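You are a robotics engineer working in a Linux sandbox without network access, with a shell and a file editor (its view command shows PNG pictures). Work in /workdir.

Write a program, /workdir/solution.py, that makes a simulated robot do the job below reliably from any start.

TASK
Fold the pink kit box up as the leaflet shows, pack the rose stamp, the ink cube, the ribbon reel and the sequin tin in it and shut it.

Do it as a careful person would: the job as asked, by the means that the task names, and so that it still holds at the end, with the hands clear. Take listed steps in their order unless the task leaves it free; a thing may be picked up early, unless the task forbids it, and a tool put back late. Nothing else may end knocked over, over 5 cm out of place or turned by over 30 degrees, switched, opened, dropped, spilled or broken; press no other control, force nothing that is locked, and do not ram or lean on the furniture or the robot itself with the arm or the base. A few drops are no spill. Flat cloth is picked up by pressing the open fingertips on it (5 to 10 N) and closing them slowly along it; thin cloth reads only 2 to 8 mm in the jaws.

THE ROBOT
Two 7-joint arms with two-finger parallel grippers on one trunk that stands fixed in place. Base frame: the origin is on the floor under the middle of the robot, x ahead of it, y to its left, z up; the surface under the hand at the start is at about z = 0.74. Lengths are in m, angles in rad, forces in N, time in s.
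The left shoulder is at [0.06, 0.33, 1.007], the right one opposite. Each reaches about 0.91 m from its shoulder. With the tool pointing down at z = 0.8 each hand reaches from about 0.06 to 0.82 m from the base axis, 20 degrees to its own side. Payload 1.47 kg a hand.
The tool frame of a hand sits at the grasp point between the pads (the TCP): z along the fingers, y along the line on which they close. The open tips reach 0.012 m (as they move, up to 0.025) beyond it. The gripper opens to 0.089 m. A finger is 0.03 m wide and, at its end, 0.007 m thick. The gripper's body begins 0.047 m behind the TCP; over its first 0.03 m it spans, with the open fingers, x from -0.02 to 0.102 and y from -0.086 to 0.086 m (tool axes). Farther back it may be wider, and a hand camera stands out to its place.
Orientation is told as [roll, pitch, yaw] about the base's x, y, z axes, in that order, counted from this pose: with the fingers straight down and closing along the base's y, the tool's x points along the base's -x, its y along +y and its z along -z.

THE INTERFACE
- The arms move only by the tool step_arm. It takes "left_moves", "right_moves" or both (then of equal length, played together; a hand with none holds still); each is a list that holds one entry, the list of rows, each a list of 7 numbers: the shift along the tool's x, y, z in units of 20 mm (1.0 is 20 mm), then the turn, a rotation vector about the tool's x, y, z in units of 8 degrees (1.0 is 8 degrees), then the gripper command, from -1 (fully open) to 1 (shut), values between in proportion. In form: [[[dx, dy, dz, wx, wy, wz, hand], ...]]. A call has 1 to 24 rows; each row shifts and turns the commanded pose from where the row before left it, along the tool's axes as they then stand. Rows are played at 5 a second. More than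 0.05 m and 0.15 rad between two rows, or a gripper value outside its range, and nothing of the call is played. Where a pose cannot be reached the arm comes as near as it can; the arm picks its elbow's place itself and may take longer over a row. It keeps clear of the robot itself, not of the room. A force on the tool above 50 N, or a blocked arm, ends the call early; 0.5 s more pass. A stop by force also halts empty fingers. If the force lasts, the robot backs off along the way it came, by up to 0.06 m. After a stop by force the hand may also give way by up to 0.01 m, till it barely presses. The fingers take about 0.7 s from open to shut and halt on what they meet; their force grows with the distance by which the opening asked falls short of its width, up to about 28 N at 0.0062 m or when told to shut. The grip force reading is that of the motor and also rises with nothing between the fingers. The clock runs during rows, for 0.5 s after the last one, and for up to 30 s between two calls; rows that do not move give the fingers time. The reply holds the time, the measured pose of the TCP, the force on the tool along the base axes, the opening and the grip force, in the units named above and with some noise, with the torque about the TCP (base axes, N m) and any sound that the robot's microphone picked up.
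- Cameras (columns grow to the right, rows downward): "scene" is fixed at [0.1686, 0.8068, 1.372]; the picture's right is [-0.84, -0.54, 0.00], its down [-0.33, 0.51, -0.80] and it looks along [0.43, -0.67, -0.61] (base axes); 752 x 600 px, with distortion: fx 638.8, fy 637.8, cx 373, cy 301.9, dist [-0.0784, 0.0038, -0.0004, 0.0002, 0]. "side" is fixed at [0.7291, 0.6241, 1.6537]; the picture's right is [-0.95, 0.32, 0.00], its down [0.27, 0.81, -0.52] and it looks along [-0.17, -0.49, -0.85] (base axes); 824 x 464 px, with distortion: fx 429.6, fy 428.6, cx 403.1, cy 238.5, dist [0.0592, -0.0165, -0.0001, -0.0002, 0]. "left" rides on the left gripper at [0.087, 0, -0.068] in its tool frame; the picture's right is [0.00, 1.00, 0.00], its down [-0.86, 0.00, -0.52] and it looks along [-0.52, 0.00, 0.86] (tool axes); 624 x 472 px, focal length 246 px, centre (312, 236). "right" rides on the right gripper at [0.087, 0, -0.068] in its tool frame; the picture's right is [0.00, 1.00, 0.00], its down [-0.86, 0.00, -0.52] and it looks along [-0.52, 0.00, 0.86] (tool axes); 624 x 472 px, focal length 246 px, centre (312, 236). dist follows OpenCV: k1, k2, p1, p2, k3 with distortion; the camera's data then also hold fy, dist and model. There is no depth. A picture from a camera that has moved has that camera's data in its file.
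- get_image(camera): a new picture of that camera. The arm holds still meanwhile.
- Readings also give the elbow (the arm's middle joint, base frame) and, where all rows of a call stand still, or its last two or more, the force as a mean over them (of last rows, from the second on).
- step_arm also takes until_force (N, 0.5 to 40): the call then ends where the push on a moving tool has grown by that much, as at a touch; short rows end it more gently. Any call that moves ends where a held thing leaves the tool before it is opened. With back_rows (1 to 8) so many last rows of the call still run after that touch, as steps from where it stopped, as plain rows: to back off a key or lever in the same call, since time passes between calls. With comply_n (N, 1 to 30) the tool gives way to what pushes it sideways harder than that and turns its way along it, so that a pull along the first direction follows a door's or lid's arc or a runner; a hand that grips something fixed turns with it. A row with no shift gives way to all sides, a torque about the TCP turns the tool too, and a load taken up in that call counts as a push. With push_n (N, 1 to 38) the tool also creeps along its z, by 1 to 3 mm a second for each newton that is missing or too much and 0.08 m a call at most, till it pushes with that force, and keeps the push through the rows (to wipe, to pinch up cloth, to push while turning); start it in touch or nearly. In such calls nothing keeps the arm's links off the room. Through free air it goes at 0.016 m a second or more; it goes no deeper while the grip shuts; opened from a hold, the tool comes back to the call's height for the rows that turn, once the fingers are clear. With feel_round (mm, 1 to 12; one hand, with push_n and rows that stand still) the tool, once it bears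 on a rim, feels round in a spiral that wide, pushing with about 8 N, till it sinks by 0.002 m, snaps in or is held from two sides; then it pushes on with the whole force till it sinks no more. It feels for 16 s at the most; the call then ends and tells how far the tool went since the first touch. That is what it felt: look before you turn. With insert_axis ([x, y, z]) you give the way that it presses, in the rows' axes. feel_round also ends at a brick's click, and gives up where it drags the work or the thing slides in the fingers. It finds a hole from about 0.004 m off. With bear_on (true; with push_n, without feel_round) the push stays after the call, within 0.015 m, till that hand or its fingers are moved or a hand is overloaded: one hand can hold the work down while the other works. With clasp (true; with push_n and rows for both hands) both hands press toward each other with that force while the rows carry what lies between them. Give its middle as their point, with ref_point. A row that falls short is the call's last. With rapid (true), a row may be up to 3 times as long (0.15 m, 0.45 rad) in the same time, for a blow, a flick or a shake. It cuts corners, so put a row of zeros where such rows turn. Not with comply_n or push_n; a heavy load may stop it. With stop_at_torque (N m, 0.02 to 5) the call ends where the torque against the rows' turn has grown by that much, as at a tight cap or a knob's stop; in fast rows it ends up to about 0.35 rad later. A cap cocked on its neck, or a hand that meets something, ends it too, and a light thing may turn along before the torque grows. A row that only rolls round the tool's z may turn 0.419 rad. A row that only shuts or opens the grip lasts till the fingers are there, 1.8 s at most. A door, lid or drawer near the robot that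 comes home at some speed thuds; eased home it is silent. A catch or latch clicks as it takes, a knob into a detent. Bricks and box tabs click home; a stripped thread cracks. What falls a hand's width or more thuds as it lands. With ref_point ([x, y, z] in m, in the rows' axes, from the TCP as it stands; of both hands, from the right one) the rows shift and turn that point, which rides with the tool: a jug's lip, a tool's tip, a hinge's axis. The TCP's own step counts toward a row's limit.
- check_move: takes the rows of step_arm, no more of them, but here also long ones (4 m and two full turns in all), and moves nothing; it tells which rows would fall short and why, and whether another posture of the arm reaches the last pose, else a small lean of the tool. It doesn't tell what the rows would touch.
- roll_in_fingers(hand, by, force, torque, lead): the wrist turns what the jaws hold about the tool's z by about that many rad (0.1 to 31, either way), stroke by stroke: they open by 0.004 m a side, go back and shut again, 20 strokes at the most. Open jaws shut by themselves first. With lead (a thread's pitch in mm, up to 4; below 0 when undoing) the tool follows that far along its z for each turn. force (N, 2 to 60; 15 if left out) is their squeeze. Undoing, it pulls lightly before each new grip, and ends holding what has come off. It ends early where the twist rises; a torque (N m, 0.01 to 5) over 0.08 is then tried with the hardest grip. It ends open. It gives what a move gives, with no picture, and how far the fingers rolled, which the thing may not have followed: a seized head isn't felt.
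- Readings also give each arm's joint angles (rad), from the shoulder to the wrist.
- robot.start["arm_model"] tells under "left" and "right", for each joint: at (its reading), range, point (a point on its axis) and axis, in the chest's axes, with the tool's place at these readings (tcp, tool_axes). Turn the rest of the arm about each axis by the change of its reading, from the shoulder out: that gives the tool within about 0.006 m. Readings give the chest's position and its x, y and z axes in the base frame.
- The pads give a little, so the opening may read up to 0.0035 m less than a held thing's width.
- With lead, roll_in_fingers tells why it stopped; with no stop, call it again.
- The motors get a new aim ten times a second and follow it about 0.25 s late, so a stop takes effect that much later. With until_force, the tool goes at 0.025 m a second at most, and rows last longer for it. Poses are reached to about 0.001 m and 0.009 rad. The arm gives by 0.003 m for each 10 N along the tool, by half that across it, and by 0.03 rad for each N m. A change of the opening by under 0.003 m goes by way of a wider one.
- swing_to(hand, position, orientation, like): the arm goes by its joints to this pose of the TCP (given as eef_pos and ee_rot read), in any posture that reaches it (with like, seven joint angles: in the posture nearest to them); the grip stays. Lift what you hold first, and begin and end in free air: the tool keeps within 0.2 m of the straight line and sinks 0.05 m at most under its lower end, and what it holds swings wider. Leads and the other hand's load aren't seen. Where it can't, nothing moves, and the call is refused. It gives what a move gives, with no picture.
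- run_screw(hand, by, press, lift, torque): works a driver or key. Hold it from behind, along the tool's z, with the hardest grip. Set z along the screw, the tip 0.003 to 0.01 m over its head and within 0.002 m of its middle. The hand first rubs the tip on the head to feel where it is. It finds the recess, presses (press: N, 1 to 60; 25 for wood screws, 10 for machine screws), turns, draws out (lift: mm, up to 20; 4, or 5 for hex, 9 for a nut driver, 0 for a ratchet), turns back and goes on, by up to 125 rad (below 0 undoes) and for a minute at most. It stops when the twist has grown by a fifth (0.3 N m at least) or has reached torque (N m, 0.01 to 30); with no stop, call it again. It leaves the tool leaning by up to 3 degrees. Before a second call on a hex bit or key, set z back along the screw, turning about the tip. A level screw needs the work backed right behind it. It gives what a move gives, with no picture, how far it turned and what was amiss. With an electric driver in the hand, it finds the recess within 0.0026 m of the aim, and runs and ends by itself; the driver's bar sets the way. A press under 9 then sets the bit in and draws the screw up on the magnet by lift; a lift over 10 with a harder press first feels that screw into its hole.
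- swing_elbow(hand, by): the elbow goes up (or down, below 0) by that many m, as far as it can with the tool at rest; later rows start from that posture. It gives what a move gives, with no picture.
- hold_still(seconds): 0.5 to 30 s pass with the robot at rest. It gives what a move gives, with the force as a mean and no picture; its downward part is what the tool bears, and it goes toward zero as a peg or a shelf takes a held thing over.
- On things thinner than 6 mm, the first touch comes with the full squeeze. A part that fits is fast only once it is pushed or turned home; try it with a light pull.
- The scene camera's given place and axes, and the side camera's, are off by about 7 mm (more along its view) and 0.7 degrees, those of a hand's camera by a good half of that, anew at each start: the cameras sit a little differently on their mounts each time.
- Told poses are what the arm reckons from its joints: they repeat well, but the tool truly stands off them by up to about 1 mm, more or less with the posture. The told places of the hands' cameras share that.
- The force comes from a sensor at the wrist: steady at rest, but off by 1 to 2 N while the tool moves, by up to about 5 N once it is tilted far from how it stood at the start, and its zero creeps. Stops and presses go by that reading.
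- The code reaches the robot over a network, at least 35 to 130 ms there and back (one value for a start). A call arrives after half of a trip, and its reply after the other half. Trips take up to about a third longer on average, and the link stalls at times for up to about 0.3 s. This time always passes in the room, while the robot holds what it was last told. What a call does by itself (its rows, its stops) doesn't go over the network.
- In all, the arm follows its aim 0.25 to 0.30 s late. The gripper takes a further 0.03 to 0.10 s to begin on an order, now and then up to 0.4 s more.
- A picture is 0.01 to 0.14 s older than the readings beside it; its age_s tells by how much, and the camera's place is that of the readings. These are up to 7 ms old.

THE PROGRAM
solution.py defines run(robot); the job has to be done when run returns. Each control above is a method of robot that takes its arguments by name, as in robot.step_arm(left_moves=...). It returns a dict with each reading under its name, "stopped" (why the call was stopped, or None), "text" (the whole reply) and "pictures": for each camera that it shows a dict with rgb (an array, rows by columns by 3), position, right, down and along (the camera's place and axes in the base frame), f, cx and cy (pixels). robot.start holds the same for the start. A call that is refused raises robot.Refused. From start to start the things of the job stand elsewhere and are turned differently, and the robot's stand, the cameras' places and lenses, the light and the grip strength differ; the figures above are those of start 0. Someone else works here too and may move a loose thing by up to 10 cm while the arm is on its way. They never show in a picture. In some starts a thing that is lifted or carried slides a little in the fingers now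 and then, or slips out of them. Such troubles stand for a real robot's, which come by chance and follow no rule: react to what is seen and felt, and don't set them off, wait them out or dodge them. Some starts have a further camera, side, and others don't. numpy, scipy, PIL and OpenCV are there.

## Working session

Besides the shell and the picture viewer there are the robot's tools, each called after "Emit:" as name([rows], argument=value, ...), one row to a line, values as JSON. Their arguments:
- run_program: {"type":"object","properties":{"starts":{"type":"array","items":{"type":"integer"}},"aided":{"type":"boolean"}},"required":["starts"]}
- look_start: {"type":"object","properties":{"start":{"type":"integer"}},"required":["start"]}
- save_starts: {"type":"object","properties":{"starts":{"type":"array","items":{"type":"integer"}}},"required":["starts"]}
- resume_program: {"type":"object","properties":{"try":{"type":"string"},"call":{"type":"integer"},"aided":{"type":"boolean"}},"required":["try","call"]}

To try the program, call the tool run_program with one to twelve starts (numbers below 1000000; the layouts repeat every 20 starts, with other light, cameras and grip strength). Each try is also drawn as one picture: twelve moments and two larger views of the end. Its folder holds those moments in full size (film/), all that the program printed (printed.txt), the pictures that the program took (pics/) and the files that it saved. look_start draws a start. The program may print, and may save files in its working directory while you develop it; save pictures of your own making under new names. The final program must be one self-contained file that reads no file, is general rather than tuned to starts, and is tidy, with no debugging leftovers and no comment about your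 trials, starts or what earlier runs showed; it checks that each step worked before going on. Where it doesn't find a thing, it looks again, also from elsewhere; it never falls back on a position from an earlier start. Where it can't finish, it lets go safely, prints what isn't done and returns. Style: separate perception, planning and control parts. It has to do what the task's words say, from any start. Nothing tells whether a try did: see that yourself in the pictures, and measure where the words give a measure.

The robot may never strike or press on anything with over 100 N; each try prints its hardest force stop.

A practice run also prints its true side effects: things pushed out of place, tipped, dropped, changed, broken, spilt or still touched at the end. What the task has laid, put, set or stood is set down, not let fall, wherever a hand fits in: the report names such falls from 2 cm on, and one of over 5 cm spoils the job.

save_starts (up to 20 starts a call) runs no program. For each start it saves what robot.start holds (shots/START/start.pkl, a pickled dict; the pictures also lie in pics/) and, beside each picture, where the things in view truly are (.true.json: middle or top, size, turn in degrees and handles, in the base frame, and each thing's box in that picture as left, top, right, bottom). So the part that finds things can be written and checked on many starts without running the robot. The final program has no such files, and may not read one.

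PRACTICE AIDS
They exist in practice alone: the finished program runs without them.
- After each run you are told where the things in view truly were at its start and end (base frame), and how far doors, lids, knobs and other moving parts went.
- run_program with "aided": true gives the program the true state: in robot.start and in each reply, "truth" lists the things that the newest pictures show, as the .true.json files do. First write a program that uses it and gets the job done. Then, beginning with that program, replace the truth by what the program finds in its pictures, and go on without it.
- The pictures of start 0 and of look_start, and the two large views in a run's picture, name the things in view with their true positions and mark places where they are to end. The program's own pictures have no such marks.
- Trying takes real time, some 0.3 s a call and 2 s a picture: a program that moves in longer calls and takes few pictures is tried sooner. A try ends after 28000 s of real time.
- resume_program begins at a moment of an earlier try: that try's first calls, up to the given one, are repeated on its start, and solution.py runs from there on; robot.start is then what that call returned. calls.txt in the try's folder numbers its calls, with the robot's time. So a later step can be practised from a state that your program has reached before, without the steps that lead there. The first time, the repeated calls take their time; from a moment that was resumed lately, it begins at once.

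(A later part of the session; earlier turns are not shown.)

```bash
cd /workdir && cat src/c1_view.py src/c2_scene.py
```

```text
# =============================================================================
# Perception: pictures
# =============================================================================

CARD_COLOUR = np.exp([0.30, 0.0, 0.06])
PINK = np.float32([0.63, -1.0, 0.37])  # reads zero on grey and on wood
GREEN = np.float32([-1.0, 0.7, 0.7])  # reads near zero on pink and on wood
IS_CARD = 0.11  # pink over brightness


def white_balance(picture):
    """Gains that give the card, the largest pink thing in sight, its own colour."""
    pixels = cv2.blur(picture["rgb"].astype(np.float32) + 1, (5, 5)).reshape(-1, 3)
    red, green, blue = pixels.T
    card = pixels[(red * blue > 1.3 * green ** 2) & (red > 1.1 * blue) & (red > 60) & (red < 250)]
    if len(card) < 300:
        return np.ones(3)
    return CARD_COLOUR / np.median(card / card[:, 1:2], axis=0)


def balanced(rgb, gains):
    """The picture with the gains applied; an overexposed channel is at least as bright as the others."""
    colours = (rgb * gains).astype(np.float32)
    return np.where(rgb > 248, colours.max(axis=-1, keepdims=True), colours)


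class View:
    """A picture with its camera's place. mount corrects that: a shift and a turn in the camera's axes."""

    BLOCK = 4  # pixels

    def __init__(self, camera, picture, gains, mount, hands):
        self.mount = mount
        self.told_eye = 1000 * np.asarray(picture["position"], float)
        self.told_axes = np.column_stack([picture[name] for name in ("right", "down", "along")])
        self.focal = vec(picture["f"], picture.get("fy", picture["f"]))
        self.centre = vec(picture["cx"], picture["cy"]) - 0.5
        self.radial = np.asarray(picture.get("dist", (0, 0)))[:2]
        self.rgb = cv2.GaussianBlur(balanced(picture["rgb"], gains) + 1, (0, 0), 0.7)
        self.clear = self._blocks_clear_of(hands, camera)

    def _blocks_clear_of(self, hands, camera):
        blocks = grid((1.5, 1.5), self.rgb.shape[1::-1], self.BLOCK, 1.0)
        rays = (blocks - [*self.centre, 0]) / [*self.focal, 1] @ self.told_axes.T
        clear = np.ones(rays.shape[:2], bool)
        for hand, pose in hands.items():
            for low, high in hand_boxes(pose.gap)[:-1 if hand == camera else None]:
                enter, leave = crossing((self.eye - pose.tcp) @ pose.axes, rays @ pose.axes, low - 4, high + 4)
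                clear &= enter.clip(0) > leave
        return np.pad(clear[1:-1, 1:-1], 1)

    @property
    def eye(self):
        return self.told_eye + self.told_axes @ self.mount[:3]

    def project(self, points):
        local = (points - self.eye) @ (self.told_axes @ turn(self.mount[3:], 1.0))
        flat = np.where(local[..., 2:] > 1, local[..., :2], 9.0) / np.maximum(local[..., 2:], 1)
        square = np.minimum((flat ** 2).sum(axis=-1, keepdims=True), 1.5)
        return flat * (1 + self.radial[0] * square + self.radial[1] * square ** 2) * self.focal + self.centre

    def colours(self, pixels):
        return cv2.remap(self.rgb, pixels.astype(np.float32), None, cv2.INTER_LINEAR, borderMode=cv2.BORDER_REPLICATE)

    def shows(self, pixels):
        """Which pixels lie in the picture with neither hand in the way."""
        blocks = (pixels // self.BLOCK).clip(0, vec(*self.clear.shape) - 1).astype(int)
        return self.clear[blocks[..., 0], blocks[..., 1]]

    def from_above(self, points):
        """The colours at a grid of points, and which of them are really seen."""
        pixels = self.project(points)
        return self.colours(pixels), self.shows(pixels)


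def pinkness(colours):
    return colours @ PINK / (colours.mean(axis=-1) + 5)


def tint(colours):
    """Red over green, blue over green and brightness, as logarithms."""
    red, green, blue = np.moveaxis(np.log(colours + 8), -1, 0)
    return np.stack([red - green, blue - green, green], axis=-1)


def is_wood(colours):
    return (np.abs(tint(colours)[..., 1] + 0.28) < 0.16) & (np.abs(pinkness(colours)) < 0.06)


# =============================================================================
# Perception: the box
# =============================================================================

WORKSPACE = vec(100, -760), vec(1060, 760)


def search_box(views, shape, table):
    """The frame, to some mm, in which most of the shape falls on pink."""
    cell, reach = 6.0, 64
    points = shape.surface(12)
    levels = np.round(points[:, 2] / 20) * 20
    votes = {}
    for level in np.unique(levels):
        seen = [view.from_above(grid(*WORKSPACE, cell, table + max(level, CARD))) for view in views]
        vote = sum(np.where(pinkness(colours) > IS_CARD, 1.0, -1.0) * shown for colours, shown in seen)
        votes[level] = np.pad(vote / np.maximum(sum(shown for _, shown in seen), 1), reach).astype(np.float32)
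    best = []
    for yaw in np.arange(-180.0, 180.0, 2.5):
        cells = np.round(points @ turn(Z, yaw).T / cell).astype(int)[:, :2] + reach
        score = 0
        for level, vote in votes.items():
            stencil = np.zeros((2 * reach + 1,) * 2, np.float32)
            np.add.at(stencil, tuple(cells[levels == level].T), 1)
            score = score + cv2.matchTemplate(vote, stencil, cv2.TM_CCORR)
        best.append((score.max(), yaw, np.unravel_index(score.argmax(), score.shape)))
    _, yaw, at = max(best)
    return Frame([*(WORKSPACE[0] + cell * np.array(at)), table], wrap(yaw, 180), 1 if -90 <= yaw < 90 else -1)


def visible_edges(view, frame, shape, names, spacing):
    """The panels' edge points in sight: where, their pixels, the picture's way off the card, and if card lies there too."""
    eye = frame.to_local(view.eye)
    points, along, off = shape.edges(names, eye, spacing)
    pixels, ahead, beside = (view.project(frame.to_base(p)) for p in (points, points + along, points + off))
    normals = unit((ahead - pixels)[:, ::-1] * (1, -1) + 1e-9)
    scale = ((beside - pixels) * normals).sum(axis=1, keepdims=True)
    normals, scale = normals * np.sign(scale), np.abs(scale).clip(0.01)
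    seen = (scale[:, 0] > 0.15) & view.shows(pixels) & (shape.first_hit(eye, points - off) > 0.99)
    on_card = np.isfinite(np.minimum(*(shape.first_hit(eye, points + off * step / scale) for step in (1.5, 4))))
    return points[seen], pixels[seen], normals[seen], on_card[seen]


def pink_profiles(view, pixels, normals, steps):
    colours = view.colours(pixels[:, None] + steps[:, None] * normals[:, None])
    return colours @ PINK, pinkness(colours)


def match_outline(view, frame, shape, firm, reach):
    """Pair outline points that lie on the table or on firm panels with the nearby pixels where the pink ends."""
    parts = []
    for names, highest in (([name for name in PANELS if name not in firm], 2 * CARD), (["floor", *firm], np.inf)):
        points, pixels, normals, on_card = visible_edges(view, frame, shape, names, 6)
        parts.append(np.hstack([points, pixels, normals])[~on_card & (points[:, 2] < highest)])
    points, pixels, normals = np.hsplit(np.vstack(parts), [3, 5])
    if not len(points):
        return points, pixels, normals, 0
    steps = np.arange(-reach - 3, reach + 3.1, 0.5)
    pink, share = pink_profiles(view, pixels, normals, steps)
    inside, outside, fall = pink[:, :-12], pink[:, 12:], pink[:, 4:-8] - pink[:, 8:-4]
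    ends = (share[:, :-12] > IS_CARD) & (outside < 0.5 * inside)
    peak = (fall * ends).argmax(axis=1)[:, None]
    weights = (fall - 0.5 * np.take_along_axis(fall, peak, 1)).clip(1e-6) * (np.abs(np.arange(fall.shape[1]) - peak) < 6)
    found = pixels + normals * (weights @ steps[6:-6] / weights.sum(axis=1))[:, None]
    good = ends.any(axis=1)
    return points[good], found[good], normals[good], len(points)


MOUNT_DOUBT = vec(4, 4, 5, 0.4, 0.4, 0.4)


def fit_box(views, frame, shape, firm=(), mounts=()):
    """Refine the frame, and the given camera mounts, on the outline.

    Also returns the share of the outline that fits, and whether that part fixes the frame in both directions.
    """
    told = np.ravel(mounts)

    def moved(change):
        for mount, values in zip(mounts, change[3:].reshape(-1, 6)):
            mount[:] = values
        return Frame(frame.origin + change[:3] * (X + Y), frame.yaw + change[2], frame.lid_side)

    def misses(change):
        trial = moved(change)
        return np.concatenate([((view.project(trial.to_base(points)) - found) * normals).sum(axis=1)
                               for view, (points, found, normals, _) in zip(views, matches)])

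    def costs(change):
        miss = misses(change)
        doubt = np.r_[10, 10, 3, np.tile(MOUNT_DOUBT / 3, len(mounts))]
        return np.r_[miss / (1 + (miss / tolerance) ** 2) ** 0.4, change / doubt]

    change = np.r_[0, 0, 0, told]
    for reach, tolerance in ((16, 5), (8, 2), (5, 1), (4, 0.7)):
        matches = [match_outline(view, moved(change), shape, firm, reach) for view in views]
        change = optimize.least_squares(costs, change).x
    miss = misses(change)
    ways = unit(np.transpose([misses(change + step) - miss for step in np.eye(len(change))[:2]]) + 1e-9)[np.abs(miss) < 3.0]
    fixed = len(ways) > 27 and np.linalg.eigvalsh(ways.T @ ways)[0] > 3
    return moved(change), len(ways) / max(sum(match[3] for match in matches), 25), fixed


def edge_support(views, frame, shape, names):
    """How clearly the pink falls off along the panels' edges, away from the first one's crease, from 0 to 1."""
    total, count = 0.0, 8
    (axes, shift), panel = shape.placing[names[0]], PANELS[names[0]]
    for view in views:
        points, pixels, normals, _ = visible_edges(view, frame, shape, names, 5)
        moving = ((points - shift) @ axes - panel.hinge) @ panel.out > 1
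        if moving.any():
            pink, share = pink_profiles(view, pixels[moving], normals[moving], vec(-2.5, -1.0, 1.0))
            fall = (pink[:, 1] - pink[:, 2]) / pink.max(axis=1).clip(1)
            total += (fall.clip(0, 1) * (share[:, 0] > IS_CARD)).sum()
            count += moving.sum()
    return total / count


def lid_gap(view, frame):
    """How far card shows above the front wall, in a picture taken level with its top."""
    x, z = np.meshgrid(np.arange(-50, 51, 5), np.arange(54, 100))
    colours = view.colours(view.project(frame.to_base(np.dstack([x, np.full(x.shape, -80), z]))))
    return (np.median(pinkness(colours), axis=1) > IS_CARD).sum()


# =============================================================================
# Perception: the table and the things on it
# =============================================================================

Spot = namedtuple("Spot", "place yaw")  # of a thing: the middle of its underside and the heading of its length


def body_of(name, spot):
    """Points over a thing's top and round its sides."""
    kind = KINDS[name]
    angles = np.arange(0, 360, 15)[:, None]
    rays = X * cos(angles) + Y * sin(angles)
    rim = rays / np.abs(rays).max(axis=1, keepdims=True) if kind.symmetry else rays
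    points = np.vstack([rim / 2 + Z, rim / 2 + Z / 2, rim[::2] / 4 + Z]) * kind.size
    return points @ turn(Z, spot.yaw).T + spot.place


def roundness(tints, offsets, band, cell):
    """For each point of a grid, how well the edges within a band round it run in circles, up to 1."""
    down, right = np.gradient(cv2.GaussianBlur(tints, (0, 0), 1 / cell), cell, axis=(0, 1))
    edges = ((down + 1j * right) ** 2).sum(axis=-1)
    edges /= np.abs(edges) + 0.006 ** 2
    circles = band * np.exp(2j * np.angle(offsets)) / band.sum()
    return sum(cv2.filter2D(part(edges).astype(np.float32), -1, part(circles).astype(np.float32)) for part in (np.real, np.imag))


def unlikeness(view, kind, points, cell):
    """For each point of a grid, how unlike a thing's top its surroundings are."""
    weights = vec(1, 1, 0.5)
    colours, shown = view.from_above(points)
    tints = tint(colours) * weights
    layers = np.dstack([tints, (tints ** 2).sum(axis=-1) - 3 * shown]).astype(np.float32)
    reach = int(kind.rings[-1][0] / cell) + 2
    offsets = cell * grid((-reach, -reach), (reach + 1, reach + 1), 1, 0) @ (1, 1j, 0)
    discs = [np.clip((ring[0] - np.abs(offsets)) / cell + 0.5, 0, 1) for ring in kind.rings]
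    bands = np.diff(discs, axis=0, prepend=0)
    means = np.array([cv2.filter2D(layers, -1, band / band.sum(), borderType=cv2.BORDER_CONSTANT) for band in bands])
    spread = (means[..., 3] + 3 - (means[..., :3] ** 2).sum(axis=-1)).mean(axis=0)
    mismatch = np.inf
    for glare in np.arange(0, kind.gloss + 0.01, 0.25):
        errors = means[..., :3] - (1 - glare) * weights * np.array(kind.rings)[:, None, None, 1:]
        errors -= errors.mean(axis=0) * Z
        mismatch = np.minimum(mismatch, (errors ** 2).sum(axis=-1).mean(axis=0) + (0.04 * glare) ** 2)
    if not kind.symmetry:
        mismatch += (0.3 * (1 - roundness(tints, offsets, bands[-1], cell))) ** 2
    return np.sqrt(mismatch + 0.1 * spread)


def best_match(view, kind, points, cell, among=True):
    scores = np.where(among, unlikeness(view, kind, points, cell), np.inf)
    return points.reshape(-1, 3)[scores.argmin()], scores.min()


def turn_of(view, kind, top):
    """The heading of a thing's length, from where the green on its top lies."""
    inner, outer, offset = kind.green
    around = grid((-outer, -outer), (outer + 0.1, outer + 0.1), 0.5, 0.0)
    colours = view.from_above(top + around)[0]
    green = (colours @ GREEN).clip(0) / colours.mean(axis=-1)
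    around = around @ (1, 1j, 0)
    ring = (np.abs(around) > inner) & (np.abs(around) < outer)
    phase = np.angle(np.sum(green * ring * np.exp(1j * kind.symmetry * np.angle(around))), deg=True)
    return phase / kind.symmetry - offset


def find_thing(views, kind, possible, low, high, level, leniency=1.3):
    """The spot within these bounds, among the possible ones, where the thing stands on this level; or None."""
    points = grid(low, high, 2.0, level + kind.size[2])
    among = possible(points)
    top, mismatch, view = min(((*best_match(view, kind, points, 2.0, among), view) for view in views), key=lambda m: m[1])
    if mismatch > leniency * kind.limit:
        return None
    top, _ = best_match(view, kind, grid(top - 34, top + 34, 0.5, top[2]), 0.5)
    return Spot(top - kind.size[2] * Z, turn_of(view, kind, top) if kind.symmetry else 0.0)


def find_table_edge(views, height):
    """A frame on the table's near edge, with y along it."""
    points, found = grid((120, -500), (680, 500), 2.0, height), []
    for view in views:
        colours, shown = view.from_above(points)
        wood = is_wood(colours) & shown
        floor = ~wood & shown & (pinkness(colours) < IS_CARD)
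        before = ndimage.minimum_filter1d(floor, 11, axis=0, origin=5)
        after = ndimage.minimum_filter1d(wood, 7, axis=0, origin=-3)
        found.append(points[1:][before[:-1] & after[1:]])
    found = np.vstack(found)
    if len(found) < 40:
        raise Trouble("the table's edge is not in sight")
    line = stats.siegelslopes(found[:, 0] - 1, found[:, 1])
    return Frame([line.intercept, 0, height], -np.degrees(np.arctan(line.slope)), 1)


class Table:
    """The table's ends, its bare places, and the tall and the low objects that are no part of the job."""

    CELL = 4.0

    def __init__(self, views, edge, card, things):
        points = grid(*WORKSPACE, self.CELL, edge.origin[2])
        seen = [view.from_above(points) for view in views]
        bare = np.any([is_wood(colours) & shown for colours, shown in seen], axis=0)
        to_things = distance_in_plan(points, things)
        bare |= (distance_in_plan(points, card) < 10) | (to_things < 45)
        on_top = edge.to_local(points)[..., 0] > 12
        foreign = ndimage.binary_opening(np.any([shown for _, shown in seen], axis=0) & on_top & ~bare)
        labels = ndimage.label(foreign)[0]
        large = np.bincount(labels.ravel())[labels] * self.CELL ** 2 > 100 ** 2
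        rim = foreign & ~ndimage.binary_erosion(foreign, np.ones((3, 3))) & (np.indices(foreign.shape).sum(axis=0) % 2 == 0)
        self.tall = np.vstack([points[rim & large] + z * Z for z in range(10, 280, 30)])
        self.low = np.vstack([points[rim & ~large & (to_things > 90)] + z * Z for z in (10, 35, 60)])
        along = points[0, (bare & on_top).sum(axis=0) * self.CELL > 100, 1]
        self.ends = {hand: (side * along).max() for hand, side in SIDES.items()}
        room = self.CELL * ndimage.distance_transform_edt(ndimage.binary_closing(bare) & on_top)
        self.roomy = points[::2, ::2][room[::2, ::2] > 70]


GAUGES = {"front wall": (range(0, 71, 2), ["inner wall"]),
          "back wall": (range(0, 71), ["lid", "near wing", "far wing"])}


class Scene:
    """What is known of the box, the things, the table and its edge."""

    def __init__(self):
        self.frame = self.edge = self.table = None
        self.shape, self.firm = Shape({}), ()
        self.things = {}

    @property
    def height(self):
        return self.frame.origin[2]

    def angle(self, panel):
        return self.shape.angles.get(panel, 0.0)

    def expect(self, angles):
        self.shape = self.shape.bent(angles)

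    def follow_box(self, views, start=None):
        """Tells whether the box's outline fits nearby, and updates its frame where the pictures fix that."""
        frame, share, fixed = fit_box(views, start or self.frame, self.shape, self.firm)
        fits = share > 0.7 and frame.lid_side == self.frame.lid_side
        if fits and fixed:
            self.frame = frame
        return fits and is_at(frame, self.frame)

    def track_box(self, views):
        """The same, looking all over if the box is not where it was."""
        return self.follow_box(views) or self.follow_box(views, search_box(views, self.shape, self.height))

    def measure(self, views, panel):
        """Update a panel's angle to the one at which its edges, and those of panels that ride on it, show best."""
        angles, riders = GAUGES.get(panel, (range(-16, 121, 2), []))
        support = [edge_support(views, self.frame, self.shape.bent({panel: angle}), [panel, *riders]) for angle in angles]
        self.expect({panel: float(angles[np.argmax(ndimage.gaussian_filter1d(support, 1))])})
        return self.angle(panel)

    def could_stand(self, name, points):
        """Which points are on the table, within an arm's reach and not taken by another thing."""
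        possible = (self.edge.to_local(points)[..., 0] > 0) & (np.abs(points[..., 1]) < 650)
        for other in self.things.keys() - {name}:
            possible &= np.linalg.norm((points - self.things[other].place)[..., :2], axis=-1) > 30
        return possible

    def spot(self, views, name, within=None):
        """Update a thing's spot, looking within so many mm of the last one or all over; tells whether it was seen."""
        find = partial(find_thing, views, KINDS[name], partial(self.could_stand, name))
        if within:
            found = find(self.things[name].place - within, self.things[name].place + within, self.height)
        else:
            found = find(*WORKSPACE, self.height, leniency=1.0)
        if found and np.abs(self.frame.to_local(found.place)).max() < 80:
            found = find(found.place - 40, found.place + 40, self.height + CARD) or found
        if found:
            self.things[name] = found
        return found is not None

    def fits_inside(self, name, spot, margin=0.0):
        corners = self.frame.to_local(body_of(name, spot))[:, :2]
        return np.abs(corners - INSIDE_MIDDLE).max() < INSIDE_HALF - margin

    def obstacles(self, but=None):
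        """Points on everything low that stands up from the table."""
        card = self.shape.surface(8)
        things = [body_of(name, spot) for name, spot in self.things.items() if name != but]
        return np.vstack([self.frame.to_base(card[card[:, 2] > 3 * CARD]), *things, self.table.low])
```

Emit:
run_program(starts=[200,201,204,206,208,214,215,216,217,218])

```text
start 200: the program ran to its end; ended at 1069 s after 741 calls; force stops 0; side effects: none; picture: runs/066_start200/film.png
truly, at the start (base frame, m): pink kit box middle [0.524, 0.054, 0.741], turned -1.0 degrees; rose stamp middle [0.633, -0.256, 0.751], turned -27.0 degrees; pink kit box inside top [0.524, 0.055, 0.743], turned -1.0 degrees; ink cube middle [0.712, 0.473, 0.75], turned -23.0 degrees; ribbon reel middle [0.706, -0.349, 0.75], turned 157.0 degrees; sequin tin middle [0.699, 0.368, 0.751], turned -4.0 degrees; pink kit box lid middle [0.527, 0.278, 0.741], turned to 0.0 degrees (shut 90.0, open 0.0); pink kit box back wall middle [0.526, 0.168, 0.741], turned to -0.0 degrees (shut 90.0, open 0.0); pink kit box left lid wing middle [0.428, 0.283, 0.741], turned to 0.0 degrees (shut 90.0, open 0.0); pink kit box right lid wing middle [0.627, 0.28, 0.741], turned to 0.0 degrees (shut 90.0, open 0.0); pink kit box left back ear middle [0.416, 0.17, 0.741], turned to 0.0 degrees (shut 90.0, open 0.0); pink kit box right back ear middle [0.635, 0.166, 0.741], turned to 0.0 degrees (shut 90.0, open 0.0); pink kit box lid flap middle [0.529, 0.383, 0.741], turned to 0.0 degrees (shut 90.0, open 0.0); pink kit box inner wall middle [0.521, -0.118, 0.741], turned to -0.0 degrees (shut 90.0, open 0.0); pink kit box left front ear middle [0.412, -0.059, 0.741], turned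 to -0.0 degrees (shut 90.0, open 0.0); pink kit box wall top middle [0.521, -0.09, 0.741], turned to -0.0 degrees (shut 90.0, open 0.0)
truly, at the end (base frame, m): pink kit box middle [0.5, -0.007, 0.741], turned 0.0 degrees; rose stamp middle [0.532, -0.035, 0.754], turned 0.0 degrees; pink kit box inside top [0.5, -0.006, 0.743], turned 0.0 degrees; ink cube middle [0.734, 0.41, 0.75], turned -23.0 degrees; ribbon reel middle [0.706, -0.349, 0.75], turned 157.0 degrees; sequin tin middle [0.699, 0.368, 0.751], turned -4.0 degrees; pink kit box lid flap middle [0.5, 0.262, 0.893], turned to 39.3 degrees (shut 90.0, open 0.0); pink kit box lid middle [0.5, 0.19, 0.823], turned to -0.3 degrees (shut 90.0, open 0.0); pink kit box left lid wing middle [0.421, 0.181, 0.841], turned to 93.1 degrees (shut 90.0, open 0.0); pink kit box right lid wing middle [0.578, 0.181, 0.841], turned to 95.0 degrees (shut 90.0, open 0.0); pink kit box wall top middle [0.5, -0.093, 0.793], turned to 83.9 degrees (shut 90.0, open 0.0); pink kit box front wall middle [0.5, -0.097, 0.767], turned to 89.5 degrees (shut 90.0, open 0.0); pink kit box back wall middle [0.5, 0.102, 0.757], turned to 37.1 degrees (shut 90.0, open 0.0); pink kit box inner wall middle [0.5, -0.09, 0.768], turned to 95.3 degrees (shut 90.0, open 0.0); pink kit box left front ear middle [0.445, -0.093, 0.768], turned to 89.6 degrees (shut 90.0, open 0.0); pink kit box right front ear middle [0.555, -0.093, 0.768], turned to 89.6 degrees (shut 90.0, open 0.0)
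truly, parts that move: pink kit box lid turns from 90 (shut) to 0 (open) degrees: 0 at the start, -0.4 to 7.9 on the way, -0.3 at the end; pink kit box back wall turns from 90 (shut) to 0 (open) degrees: -0 at the start, -0.2 to 37.2 on the way, 37.1 at the end; pink kit box left lid wing turns from 90 (shut) to 0 (open) degrees: 0 at the start, 0 to 155.5 on the way, 93.1 at the end; pink kit box right lid wing turns from 90 (shut) to 0 (open) degrees: 0 at the start, 0 to 158.6 on the way, 95 at the end; pink kit box left back ear turns from 90 (shut) to 0 (open) degrees: 0 at the start, -27.4 to 158.5 on the way, 84.5 at the end; pink kit box right back ear turns from 90 (shut) to 0 (open) degrees: 0 at the start, -25.8 to 158.5 on the way, 84.5 at the end; pink kit box lid flap turns from 90 (shut) to 0 (open) degrees: 0 at the start, 0 to 111.3 on the way, 39.3 at the end; pink kit box inner wall turns from 90 (shut) to 0 (open) degrees: -0 at the start, -0 to 101.9 on the way, 95.3 at the end
Could not pack the ink cube: the ink cube is not where it was
Could not pack the ink cube: the hand cannot get at the ink cube
Could not pack the ink cube: the hand cannot get at the ink cube
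Could not pack the ink cube: the hand cannot get at the ink cube
Could not pack the ink cube: the hand cannot get at the ink cube
Could not pack the ink cube: the hand cannot get at the ink cube
Could not pack the ink cube: the hand cannot get at the ink cube
Could not pack the ink cube: the hand cannot get at the ink cube
Not done: pack the ink cube; pack the ribbon reel; pack the sequin tin; see all four things in the box; shut the lid.

start 201: the program ran to its end; ended at 1095 s after 655 calls; force stops 0; side effects: none; picture: runs/066_start201/film.png
truly, at the start (base frame, m): pink kit box middle [0.602, 0.02, 0.741], turned 28.0 degrees; rose stamp middle [0.581, -0.246, 0.751], turned -69.0 degrees; pink kit box inside top [0.601, 0.021, 0.743], turned 28.0 degrees; ink cube middle [0.538, 0.414, 0.75], turned 71.0 degrees; ribbon reel middle [0.684, -0.296, 0.75], turned -28.0 degrees; sequin tin middle [0.605, 0.447, 0.751], turned -49.0 degrees; pink kit box left side middle [0.506, -0.032, 0.741], turned to 0.0 degrees (shut 90.0, open 0.0); pink kit box left front ear middle [0.56, -0.133, 0.741], turned to -0.0 degrees (shut 90.0, open 0.0); pink kit box left back ear middle [0.452, 0.069, 0.741], turned to 0.0 degrees (shut 90.0, open 0.0); pink kit box front wall middle [0.657, -0.081, 0.741], turned to -0.0 degrees (shut 90.0, open 0.0); pink kit box wall top middle [0.67, -0.107, 0.741], turned to -0.0 degrees (shut 90.0, open 0.0); pink kit box inner wall middle [0.684, -0.132, 0.741], turned to -0.0 degrees (shut 90.0, open 0.0); pink kit box left lid wing middle [0.407, 0.173, 0.741], turned to 0.0 degrees (shut 90.0, open 0.0); pink kit box lid middle [0.496, 0.217, 0.741], turned to -0.0 degrees (shut 90.0, open 0.0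); pink kit box lid flap middle [0.447, 0.31, 0.741], turned to 0.0 degrees (shut 90.0, open 0.0); pink kit box back wall middle [0.548, 0.121, 0.741], turned to -0.0 degrees (shut 90.0, open 0.0)
truly, at the end (base frame, m): pink kit box middle [0.548, -0.011, 0.741], turned 1.0 degrees; rose stamp middle [0.584, -0.036, 0.754], turned 1.0 degrees; pink kit box inside top [0.548, -0.009, 0.743], turned 1.0 degrees; ink cube middle [0.506, 0.026, 0.753], turned 91.0 degrees; ribbon reel middle [0.511, -0.034, 0.753], turned -27.0 degrees; sequin tin middle [0.576, 0.025, 0.754], turned -138.0 degrees; pink kit box wall top middle [0.55, -0.097, 0.793], turned to 87.0 degrees (shut 90.0, open 0.0); pink kit box front wall middle [0.55, -0.1, 0.767], turned to 89.4 degrees (shut 90.0, open 0.0); pink kit box inner wall middle [0.55, -0.093, 0.768], turned to 92.2 degrees (shut 90.0, open 0.0); pink kit box lid flap middle [0.55, -0.089, 0.772], turned to 88.3 degrees (shut 90.0, open 0.0); pink kit box left front ear middle [0.495, -0.098, 0.767], turned to 89.6 degrees (shut 90.0, open 0.0); pink kit box right front ear middle [0.605, -0.095, 0.767], turned to 89.6 degrees (shut 90.0, open 0.0); pink kit box back wall middle [0.547, 0.079, 0.767], turned to 88.2 degrees (shut 90.0, open 0.0); pink kit box right back ear middle [0.603, 0.076, 0.767], turned to 89.5 degrees (shut 90.0, open 0.0); pink kit box left back ear middle [0.491, 0.074, 0.767], turned to 89.5 degrees (shut 90.0, open 0.0); pink kit box lid middle [0.548, -0.004, 0.793], turned to 91.5 degrees (shut 90.0, open 0.0)
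truly, parts that move: pink kit box left side turns from 90 (shut) to 0 (open) degrees: 0 at the start, 0 to 146.5 on the way, 89.2 at the end; pink kit box left front ear turns from 90 (shut) to 0 (open) degrees: -0 at the start, -27.9 to 158.7 on the way, 89.6 at the end; pink kit box left back ear turns from 90 (shut) to 0 (open) degrees: 0 at the start, -27.9 to 158.7 on the way, 89.5 at the end; pink kit box front wall turns from 90 (shut) to 0 (open) degrees: -0 at the start, -0.1 to 91.1 on the way, 89.4 at the end; pink kit box wall top turns from 90 (shut) to 0 (open) degrees: -0 at the start, -0.8 to 98 on the way, 87 at the end; pink kit box inner wall turns from 90 (shut) to 0 (open) degrees: -0 at the start, -0 to 100.4 on the way, 92.2 at the end; pink kit box left lid wing turns from 90 (shut) to 0 (open) degrees: 0 at the start, -0.1 to 149.2 on the way, 89.1 at the end; pink kit box lid turns from 90 (shut) to 0 (open) degrees: -0 at the start, -0.4 to 91.6 on the way, 91.5 at the end
Could not bring the blank to the table's edge: the rose stamp is not where it was
The box is folded, packed and shut.

start 204: the program ran to its end; ended at 1025 s after 583 calls; force stops 0; side effects: none; picture: runs/066_start204/film.png
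truly, at the start (base frame, m): pink kit box middle [0.485, 0.034, 0.741], turned -11.0 degrees; rose stamp middle [0.511, -0.24, 0.751], turned -14.0 degrees; pink kit box inside top [0.486, 0.036, 0.743], turned -11.0 degrees; ink cube middle [0.436, 0.46, 0.75], turned 132.0 degrees; ribbon reel middle [0.581, -0.342, 0.75], turned -125.0 degrees; sequin tin middle [0.359, 0.307, 0.751], turned -141.0 degrees; pink kit box lid flap middle [0.549, 0.357, 0.741], turned to 0.0 degrees (shut 90.0, open 0.0); pink kit box lid middle [0.529, 0.254, 0.741], turned to 0.0 degrees (shut 90.0, open 0.0); pink kit box right lid wing middle [0.627, 0.238, 0.741], turned to 0.0 degrees (shut 90.0, open 0.0); pink kit box left lid wing middle [0.432, 0.277, 0.741], turned to 0.0 degrees (shut 90.0, open 0.0); pink kit box inner wall middle [0.452, -0.135, 0.741], turned to -0.0 degrees (shut 90.0, open 0.0); pink kit box wall top middle [0.458, -0.107, 0.741], turned to -0.0 degrees (shut 90.0, open 0.0); pink kit box front wall middle [0.463, -0.079, 0.741], turned to -0.0 degrees (shut 90.0, open 0.0); pink kit box back wall middle [0.508, 0.147, 0.741], turned to -0.0 degrees (shut 90.0, open 0.0); pink kit box left front ear middle [0.356, -0.058, 0.741], turned to -0.0 degrees (shut 90.0, open 0.0); pink kit box right back ear middle [0.615, 0.125, 0.741], turned to 0.0 degrees (shut 90.0, open 0.0)
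truly, at the end (base frame, m): pink kit box middle [0.397, -0.012, 0.741], turned 0.0 degrees; rose stamp middle [0.431, -0.04, 0.754], turned 0.0 degrees; ink cube middle [0.358, 0.025, 0.753], turned 90.0 degrees; ribbon reel middle [0.358, -0.037, 0.753], turned -125.0 degrees; sequin tin middle [0.432, 0.021, 0.754], turned -141.0 degrees; pink kit box wall top middle [0.397, -0.098, 0.793], turned to 84.4 degrees (shut 90.0, open 0.0); pink kit box front wall middle [0.397, -0.102, 0.767], turned to 89.5 degrees (shut 90.0, open 0.0); pink kit box lid flap middle [0.397, -0.091, 0.772], turned to 89.2 degrees (shut 90.0, open 0.0); pink kit box inner wall middle [0.397, -0.095, 0.768], turned to 94.8 degrees (shut 90.0, open 0.0); pink kit box right front ear middle [0.452, -0.098, 0.767], turned to 89.6 degrees (shut 90.0, open 0.0); pink kit box back wall middle [0.397, 0.077, 0.767], turned to 89.0 degrees (shut 90.0, open 0.0); pink kit box right back ear middle [0.453, 0.073, 0.767], turned to 89.5 degrees (shut 90.0, open 0.0); pink kit box left back ear middle [0.341, 0.074, 0.767], turned to 89.5 degrees (shut 90.0, open 0.0); pink kit box lid middle [0.397, -0.007, 0.793], turned to 90.7 degrees (shut 90.0, open 0.0); pink kit box right lid wing middle [0.475, -0.01, 0.773], turned to 93.0 degrees (shut 90.0, open 0.0); pink kit box left lid wing middle [0.318, -0.01, 0.773], turned to 91.1 degrees (shut 90.0, open 0.0)
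truly, parts that move: pink kit box lid flap turns from 90 (shut) to 0 (open) degrees: 0 at the start, 0 to 118 on the way, 89.2 at the end; pink kit box lid turns from 90 (shut) to 0 (open) degrees: 0 at the start, -0.5 to 90.7 on the way, 90.7 at the end; pink kit box right lid wing turns from 90 (shut) to 0 (open) degrees: 0 at the start, 0 to 155.5 on the way, 93 at the end; pink kit box left lid wing turns from 90 (shut) to 0 (open) degrees: 0 at the start, 0 to 152.5 on the way, 91.1 at the end; pink kit box inner wall turns from 90 (shut) to 0 (open) degrees: -0 at the start, -0 to 109.1 on the way, 94.8 at the end; pink kit box wall top turns from 90 (shut) to 0 (open) degrees: -0 at the start, -0.7 to 96.5 on the way, 84.4 at the end; pink kit box front wall turns from 90 (shut) to 0 (open) degrees: -0 at the start, -0.1 to 90.8 on the way, 89.5 at the end; pink kit box back wall turns from 90 (shut) to 0 (open) degrees: -0 at the start, -0.2 to 90.5 on the way, 89 at the end
The box is folded, packed and shut.

start 206: the program ran to its end; ended at 911 s after 499 calls; force stops 0; side effects: none; picture: runs/066_start206/film.png
truly, at the start (base frame, m): pink kit box middle [0.549, -0.084, 0.741], turned 15.0 degrees; rose stamp middle [0.443, -0.316, 0.751], turned 130.0 degrees; pink kit box inside top [0.549, -0.082, 0.743], turned 15.0 degrees; ink cube middle [0.606, 0.311, 0.75], turned -13.0 degrees; ribbon reel middle [0.774, -0.345, 0.75], turned 152.0 degrees; sequin tin middle [0.542, 0.454, 0.751], turned 177.0 degrees; pink kit box lid middle [0.491, 0.132, 0.741], turned to 0.0 degrees (shut 90.0, open 0.0); pink kit box left lid wing middle [0.394, 0.11, 0.741], turned to 0.0 degrees (shut 90.0, open 0.0); pink kit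 box lid flap middle [0.463, 0.234, 0.741], turned to 0.0 degrees (shut 90.0, open 0.0); pink kit box left side middle [0.443, -0.113, 0.741], turned to 0.0 degrees (shut 90.0, open 0.0); pink kit box back wall middle [0.519, 0.027, 0.741], turned to -0.0 degrees (shut 90.0, open 0.0); pink kit box left front ear middle [0.473, -0.224, 0.741], turned to -0.0 degrees (shut 90.0, open 0.0); pink kit box left back ear middle [0.414, -0.002, 0.741], turned to 0.0 degrees (shut 90.0, open 0.0); pink kit box right lid wing middle [0.586, 0.162, 0.741], turned to 0.0 degrees (shut 90.0, open 0.0); pink kit box front wall middle [0.579, -0.195, 0.741], turned to -0.0 degrees (shut 90.0, open 0.0); pink kit box wall top middle [0.586, -0.223, 0.741], turned to -0.0 degrees (shut 90.0, open 0.0)
truly, at the end (base frame, m): pink kit box middle [0.444, -0.08, 0.741], turned 0.0 degrees; rose stamp middle [0.477, -0.109, 0.754], turned -180.0 degrees; pink kit box inside top [0.444, -0.079, 0.743], turned 0.0 degrees; ink cube middle [0.403, -0.039, 0.753], turned -90.0 degrees; ribbon reel middle [0.405, -0.1, 0.753], turned 152.0 degrees; sequin tin middle [0.481, -0.047, 0.754], turned 176.0 degrees; pink kit box wall top middle [0.444, -0.166, 0.793], turned to 85.0 degrees (shut 90.0, open 0.0); pink kit box front wall middle [0.444, -0.17, 0.767], turned to 89.5 degrees (shut 90.0, open 0.0); pink kit box lid flap middle [0.444, -0.159, 0.772], turned to 89.2 degrees (shut 90.0, open 0.0); pink kit box inner wall middle [0.444, -0.163, 0.768], turned to 94.2 degrees (shut 90.0, open 0.0); pink kit box right front ear middle [0.499, -0.166, 0.767], turned to 89.6 degrees (shut 90.0, open 0.0); pink kit box left front ear middle [0.389, -0.166, 0.767], turned to 89.6 degrees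 (shut 90.0, open 0.0); pink kit box lid middle [0.444, -0.075, 0.793], turned to 90.8 degrees (shut 90.0, open 0.0); pink kit box right lid wing middle [0.523, -0.078, 0.773], turned to 90.8 degrees (shut 90.0, open 0.0); pink kit box left lid wing middle [0.365, -0.078, 0.773], turned to 90.1 degrees (shut 90.0, open 0.0); pink kit box right side middle [0.528, -0.08, 0.767], turned to 89.2 degrees (shut 90.0, open 0.0)
truly, parts that move: pink kit box lid turns from 90 (shut) to 0 (open) degrees: 0 at the start, -0.6 to 90.8 on the way, 90.8 at the end; pink kit box left lid wing turns from 90 (shut) to 0 (open) degrees: 0 at the start, 0 to 150.9 on the way, 90.1 at the end; pink kit box lid flap turns from 90 (shut) to 0 (open) degrees: 0 at the start, 0 to 117.7 on the way, 89.2 at the end; pink kit box left side turns from 90 (shut) to 0 (open) degrees: 0 at the start, 0 to 146 on the way, 89.2 at the end; pink kit box back wall turns from 90 (shut) to 0 (open) degrees: -0 at the start, -0.2 to 90.5 on the way, 89 at the end; pink kit box left front ear turns from 90 (shut) to 0 (open) degrees: -0 at the start, -27.4 to 159.9 on the way, 89.6 at the end; pink kit box left back ear turns from 90 (shut) to 0 (open) degrees: 0 at the start, -27.4 to 161.2 on the way, 89.5 at the end; pink kit box right lid wing turns from 90 (shut) to 0 (open) degrees: 0 at the start, 0 to 152 on the way, 90.8 at the end
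The box is folded, packed and shut.

start 208: the program ran to its end; ended at 929 s after 503 calls; force stops 0; side effects: none; picture: runs/066_start208/film.png
truly, at the start (base frame, m): pink kit box middle [0.475, -0.056, 0.741], turned -7.0 degrees; rose stamp middle [0.708, -0.248, 0.751], turned 102.0 degrees; pink kit box inside top [0.476, -0.055, 0.743], turned -7.0 degrees; ink cube middle [0.623, 0.3, 0.75], turned -83.0 degrees; ribbon reel middle [0.424, -0.424, 0.75], turned -178.0 degrees; sequin tin middle [0.642, 0.032, 0.751], turned 64.0 degrees; pink kit box left lid wing middle [0.405, 0.182, 0.741], turned to 0.0 degrees (shut 90.0, open 0.0); pink kit box lid middle [0.503, 0.166, 0.741], turned to 0.0 degrees (shut 90.0, open 0.0); pink kit box back wall middle [0.49, 0.058, 0.741], turned to -0.0 degrees (shut 90.0, open 0.0); pink kit box left back ear middle [0.381, 0.071, 0.741], turned to 0.0 degrees (shut 90.0, open 0.0); pink kit box lid flap middle [0.516, 0.27, 0.741], turned to 0.0 degrees (shut 90.0, open 0.0); pink kit box right lid wing middle [0.602, 0.157, 0.741], turned to 0.0 degrees (shut 90.0, open 0.0); pink kit box right back ear middle [0.598, 0.044, 0.741], turned to 0.0 degrees (shut 90.0, open 0.0); pink kit box left side middle [0.367, -0.043, 0.741], turned to 0.0 degrees (shut 90.0, open 0.0); pink kit box inner wall middle [0.454, -0.227, 0.741], turned to 0.0 degrees (shut 90.0, open 0.0); pink kit box wall top middle [0.458, -0.199, 0.741], turned to -0.0 degrees (shut 90.0, open 0.0)
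truly, at the end (base frame, m): pink kit box middle [0.392, -0.065, 0.741], turned 0.0 degrees; rose stamp middle [0.425, -0.094, 0.754], turned 180.0 degrees; pink kit box inside top [0.392, -0.063, 0.743], turned 0.0 degrees; ink cube middle [0.348, -0.03, 0.753], turned -90.0 degrees; ribbon reel middle [0.353, -0.09, 0.753], turned -178.0 degrees; sequin tin middle [0.428, -0.032, 0.754], turned 116.0 degrees; pink kit box wall top middle [0.391, -0.151, 0.793], turned to 85.8 degrees (shut 90.0, open 0.0); pink kit box front wall middle [0.391, -0.154, 0.767], turned to 89.5 degrees (shut 90.0, open 0.0); pink kit box lid flap middle [0.392, -0.143, 0.772], turned to 89.3 degrees (shut 90.0, open 0.0); pink kit box inner wall middle [0.392, -0.147, 0.768], turned to 93.3 degrees (shut 90.0, open 0.0); pink kit box right front ear middle [0.447, -0.151, 0.767], turned to 89.6 degrees (shut 90.0, open 0.0); pink kit box left front ear middle [0.336, -0.151, 0.767], turned to 89.6 degrees (shut 90.0, open 0.0); wild rose die middle [0.454, 0.543, 0.776], turned -65.0 degrees; pink kit box lid middle [0.392, -0.059, 0.793], turned to 90.7 degrees (shut 90.0, open 0.0); heart die middle [0.529, 0.545, 0.776], turned -117.0 degrees; pink kit box right lid wing middle [0.47, -0.063, 0.773], turned to 92.2 degrees (shut 90.0, open 0.0)
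truly, parts that move: pink kit box left lid wing turns from 90 (shut) to 0 (open) degrees: 0 at the start, 0 to 151.9 on the way, 90.8 at the end; pink kit box lid turns from 90 (shut) to 0 (open) degrees: 0 at the start, -0.6 to 90.7 on the way, 90.7 at the end; pink kit box back wall turns from 90 (shut) to 0 (open) degrees: -0 at the start, -0.2 to 90.5 on the way, 89.2 at the end; pink kit box left back ear turns from 90 (shut) to 0 (open) degrees: 0 at the start, -27.9 to 159.4 on the way, 89.5 at the end; pink kit box lid flap turns from 90 (shut) to 0 (open) degrees: 0 at the start, 0 to 120 on the way, 89.3 at the end; pink kit box right lid wing turns from 90 (shut) to 0 (open) degrees: 0 at the start, 0 to 154.2 on the way, 92.2 at the end; pink kit box right back ear turns from 90 (shut) to 0 (open) degrees: 0 at the start, -32.2 to 159.1 on the way, 89.5 at the end; pink kit box left side turns from 90 (shut) to 0 (open) degrees: 0 at the start, 0 to 146.6 on the way, 89.2 at the end
The box is folded, packed and shut.

start 214: the program ran to its end; ended at 1313 s after 872 calls; force stops 0; side effects: none; picture: runs/066_start214/film.png
truly, at the start (base frame, m): pink kit box middle [0.579, 0.024, 0.741], turned -20.0 degrees; rose stamp middle [0.666, -0.245, 0.751], turned 63.0 degrees; pink kit box inside top [0.58, 0.026, 0.743], turned -20.0 degrees; ink cube middle [0.687, 0.43, 0.75], turned -151.0 degrees; ribbon reel middle [0.505, -0.288, 0.75], turned 51.0 degrees; sequin tin middle [0.504, 0.466, 0.751], turned -116.0 degrees; pink kit box left back ear middle [0.516, 0.169, 0.741], turned to 0.0 degrees (shut 90.0, open 0.0); pink kit box left lid wing middle [0.564, 0.272, 0.741], turned to 0.0 degrees (shut 90.0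, open 0.0); pink kit box left side middle [0.476, 0.062, 0.741], turned to 0.0 degrees (shut 90.0, open 0.0); pink kit box back wall middle [0.619, 0.132, 0.741], turned to -0.0 degrees (shut 90.0, open 0.0); pink kit box lid middle [0.657, 0.235, 0.741], turned to 0.0 degrees (shut 90.0, open 0.0); pink kit box left front ear middle [0.437, -0.046, 0.741], turned to -0.0 degrees (shut 90.0, open 0.0); pink kit box lid flap middle [0.693, 0.333, 0.741], turned to 0.0 degrees (shut 90.0, open 0.0); pink kit box inner wall middle [0.52, -0.137, 0.741], turned to -0.0 degrees (shut 90.0, open 0.0); pink kit box wall top middle [0.53, -0.111, 0.741], turned to -0.0 degrees (shut 90.0, open 0.0); pink kit box front wall middle [0.54, -0.084, 0.741], turned to -0.0 degrees (shut 90.0, open 0.0)
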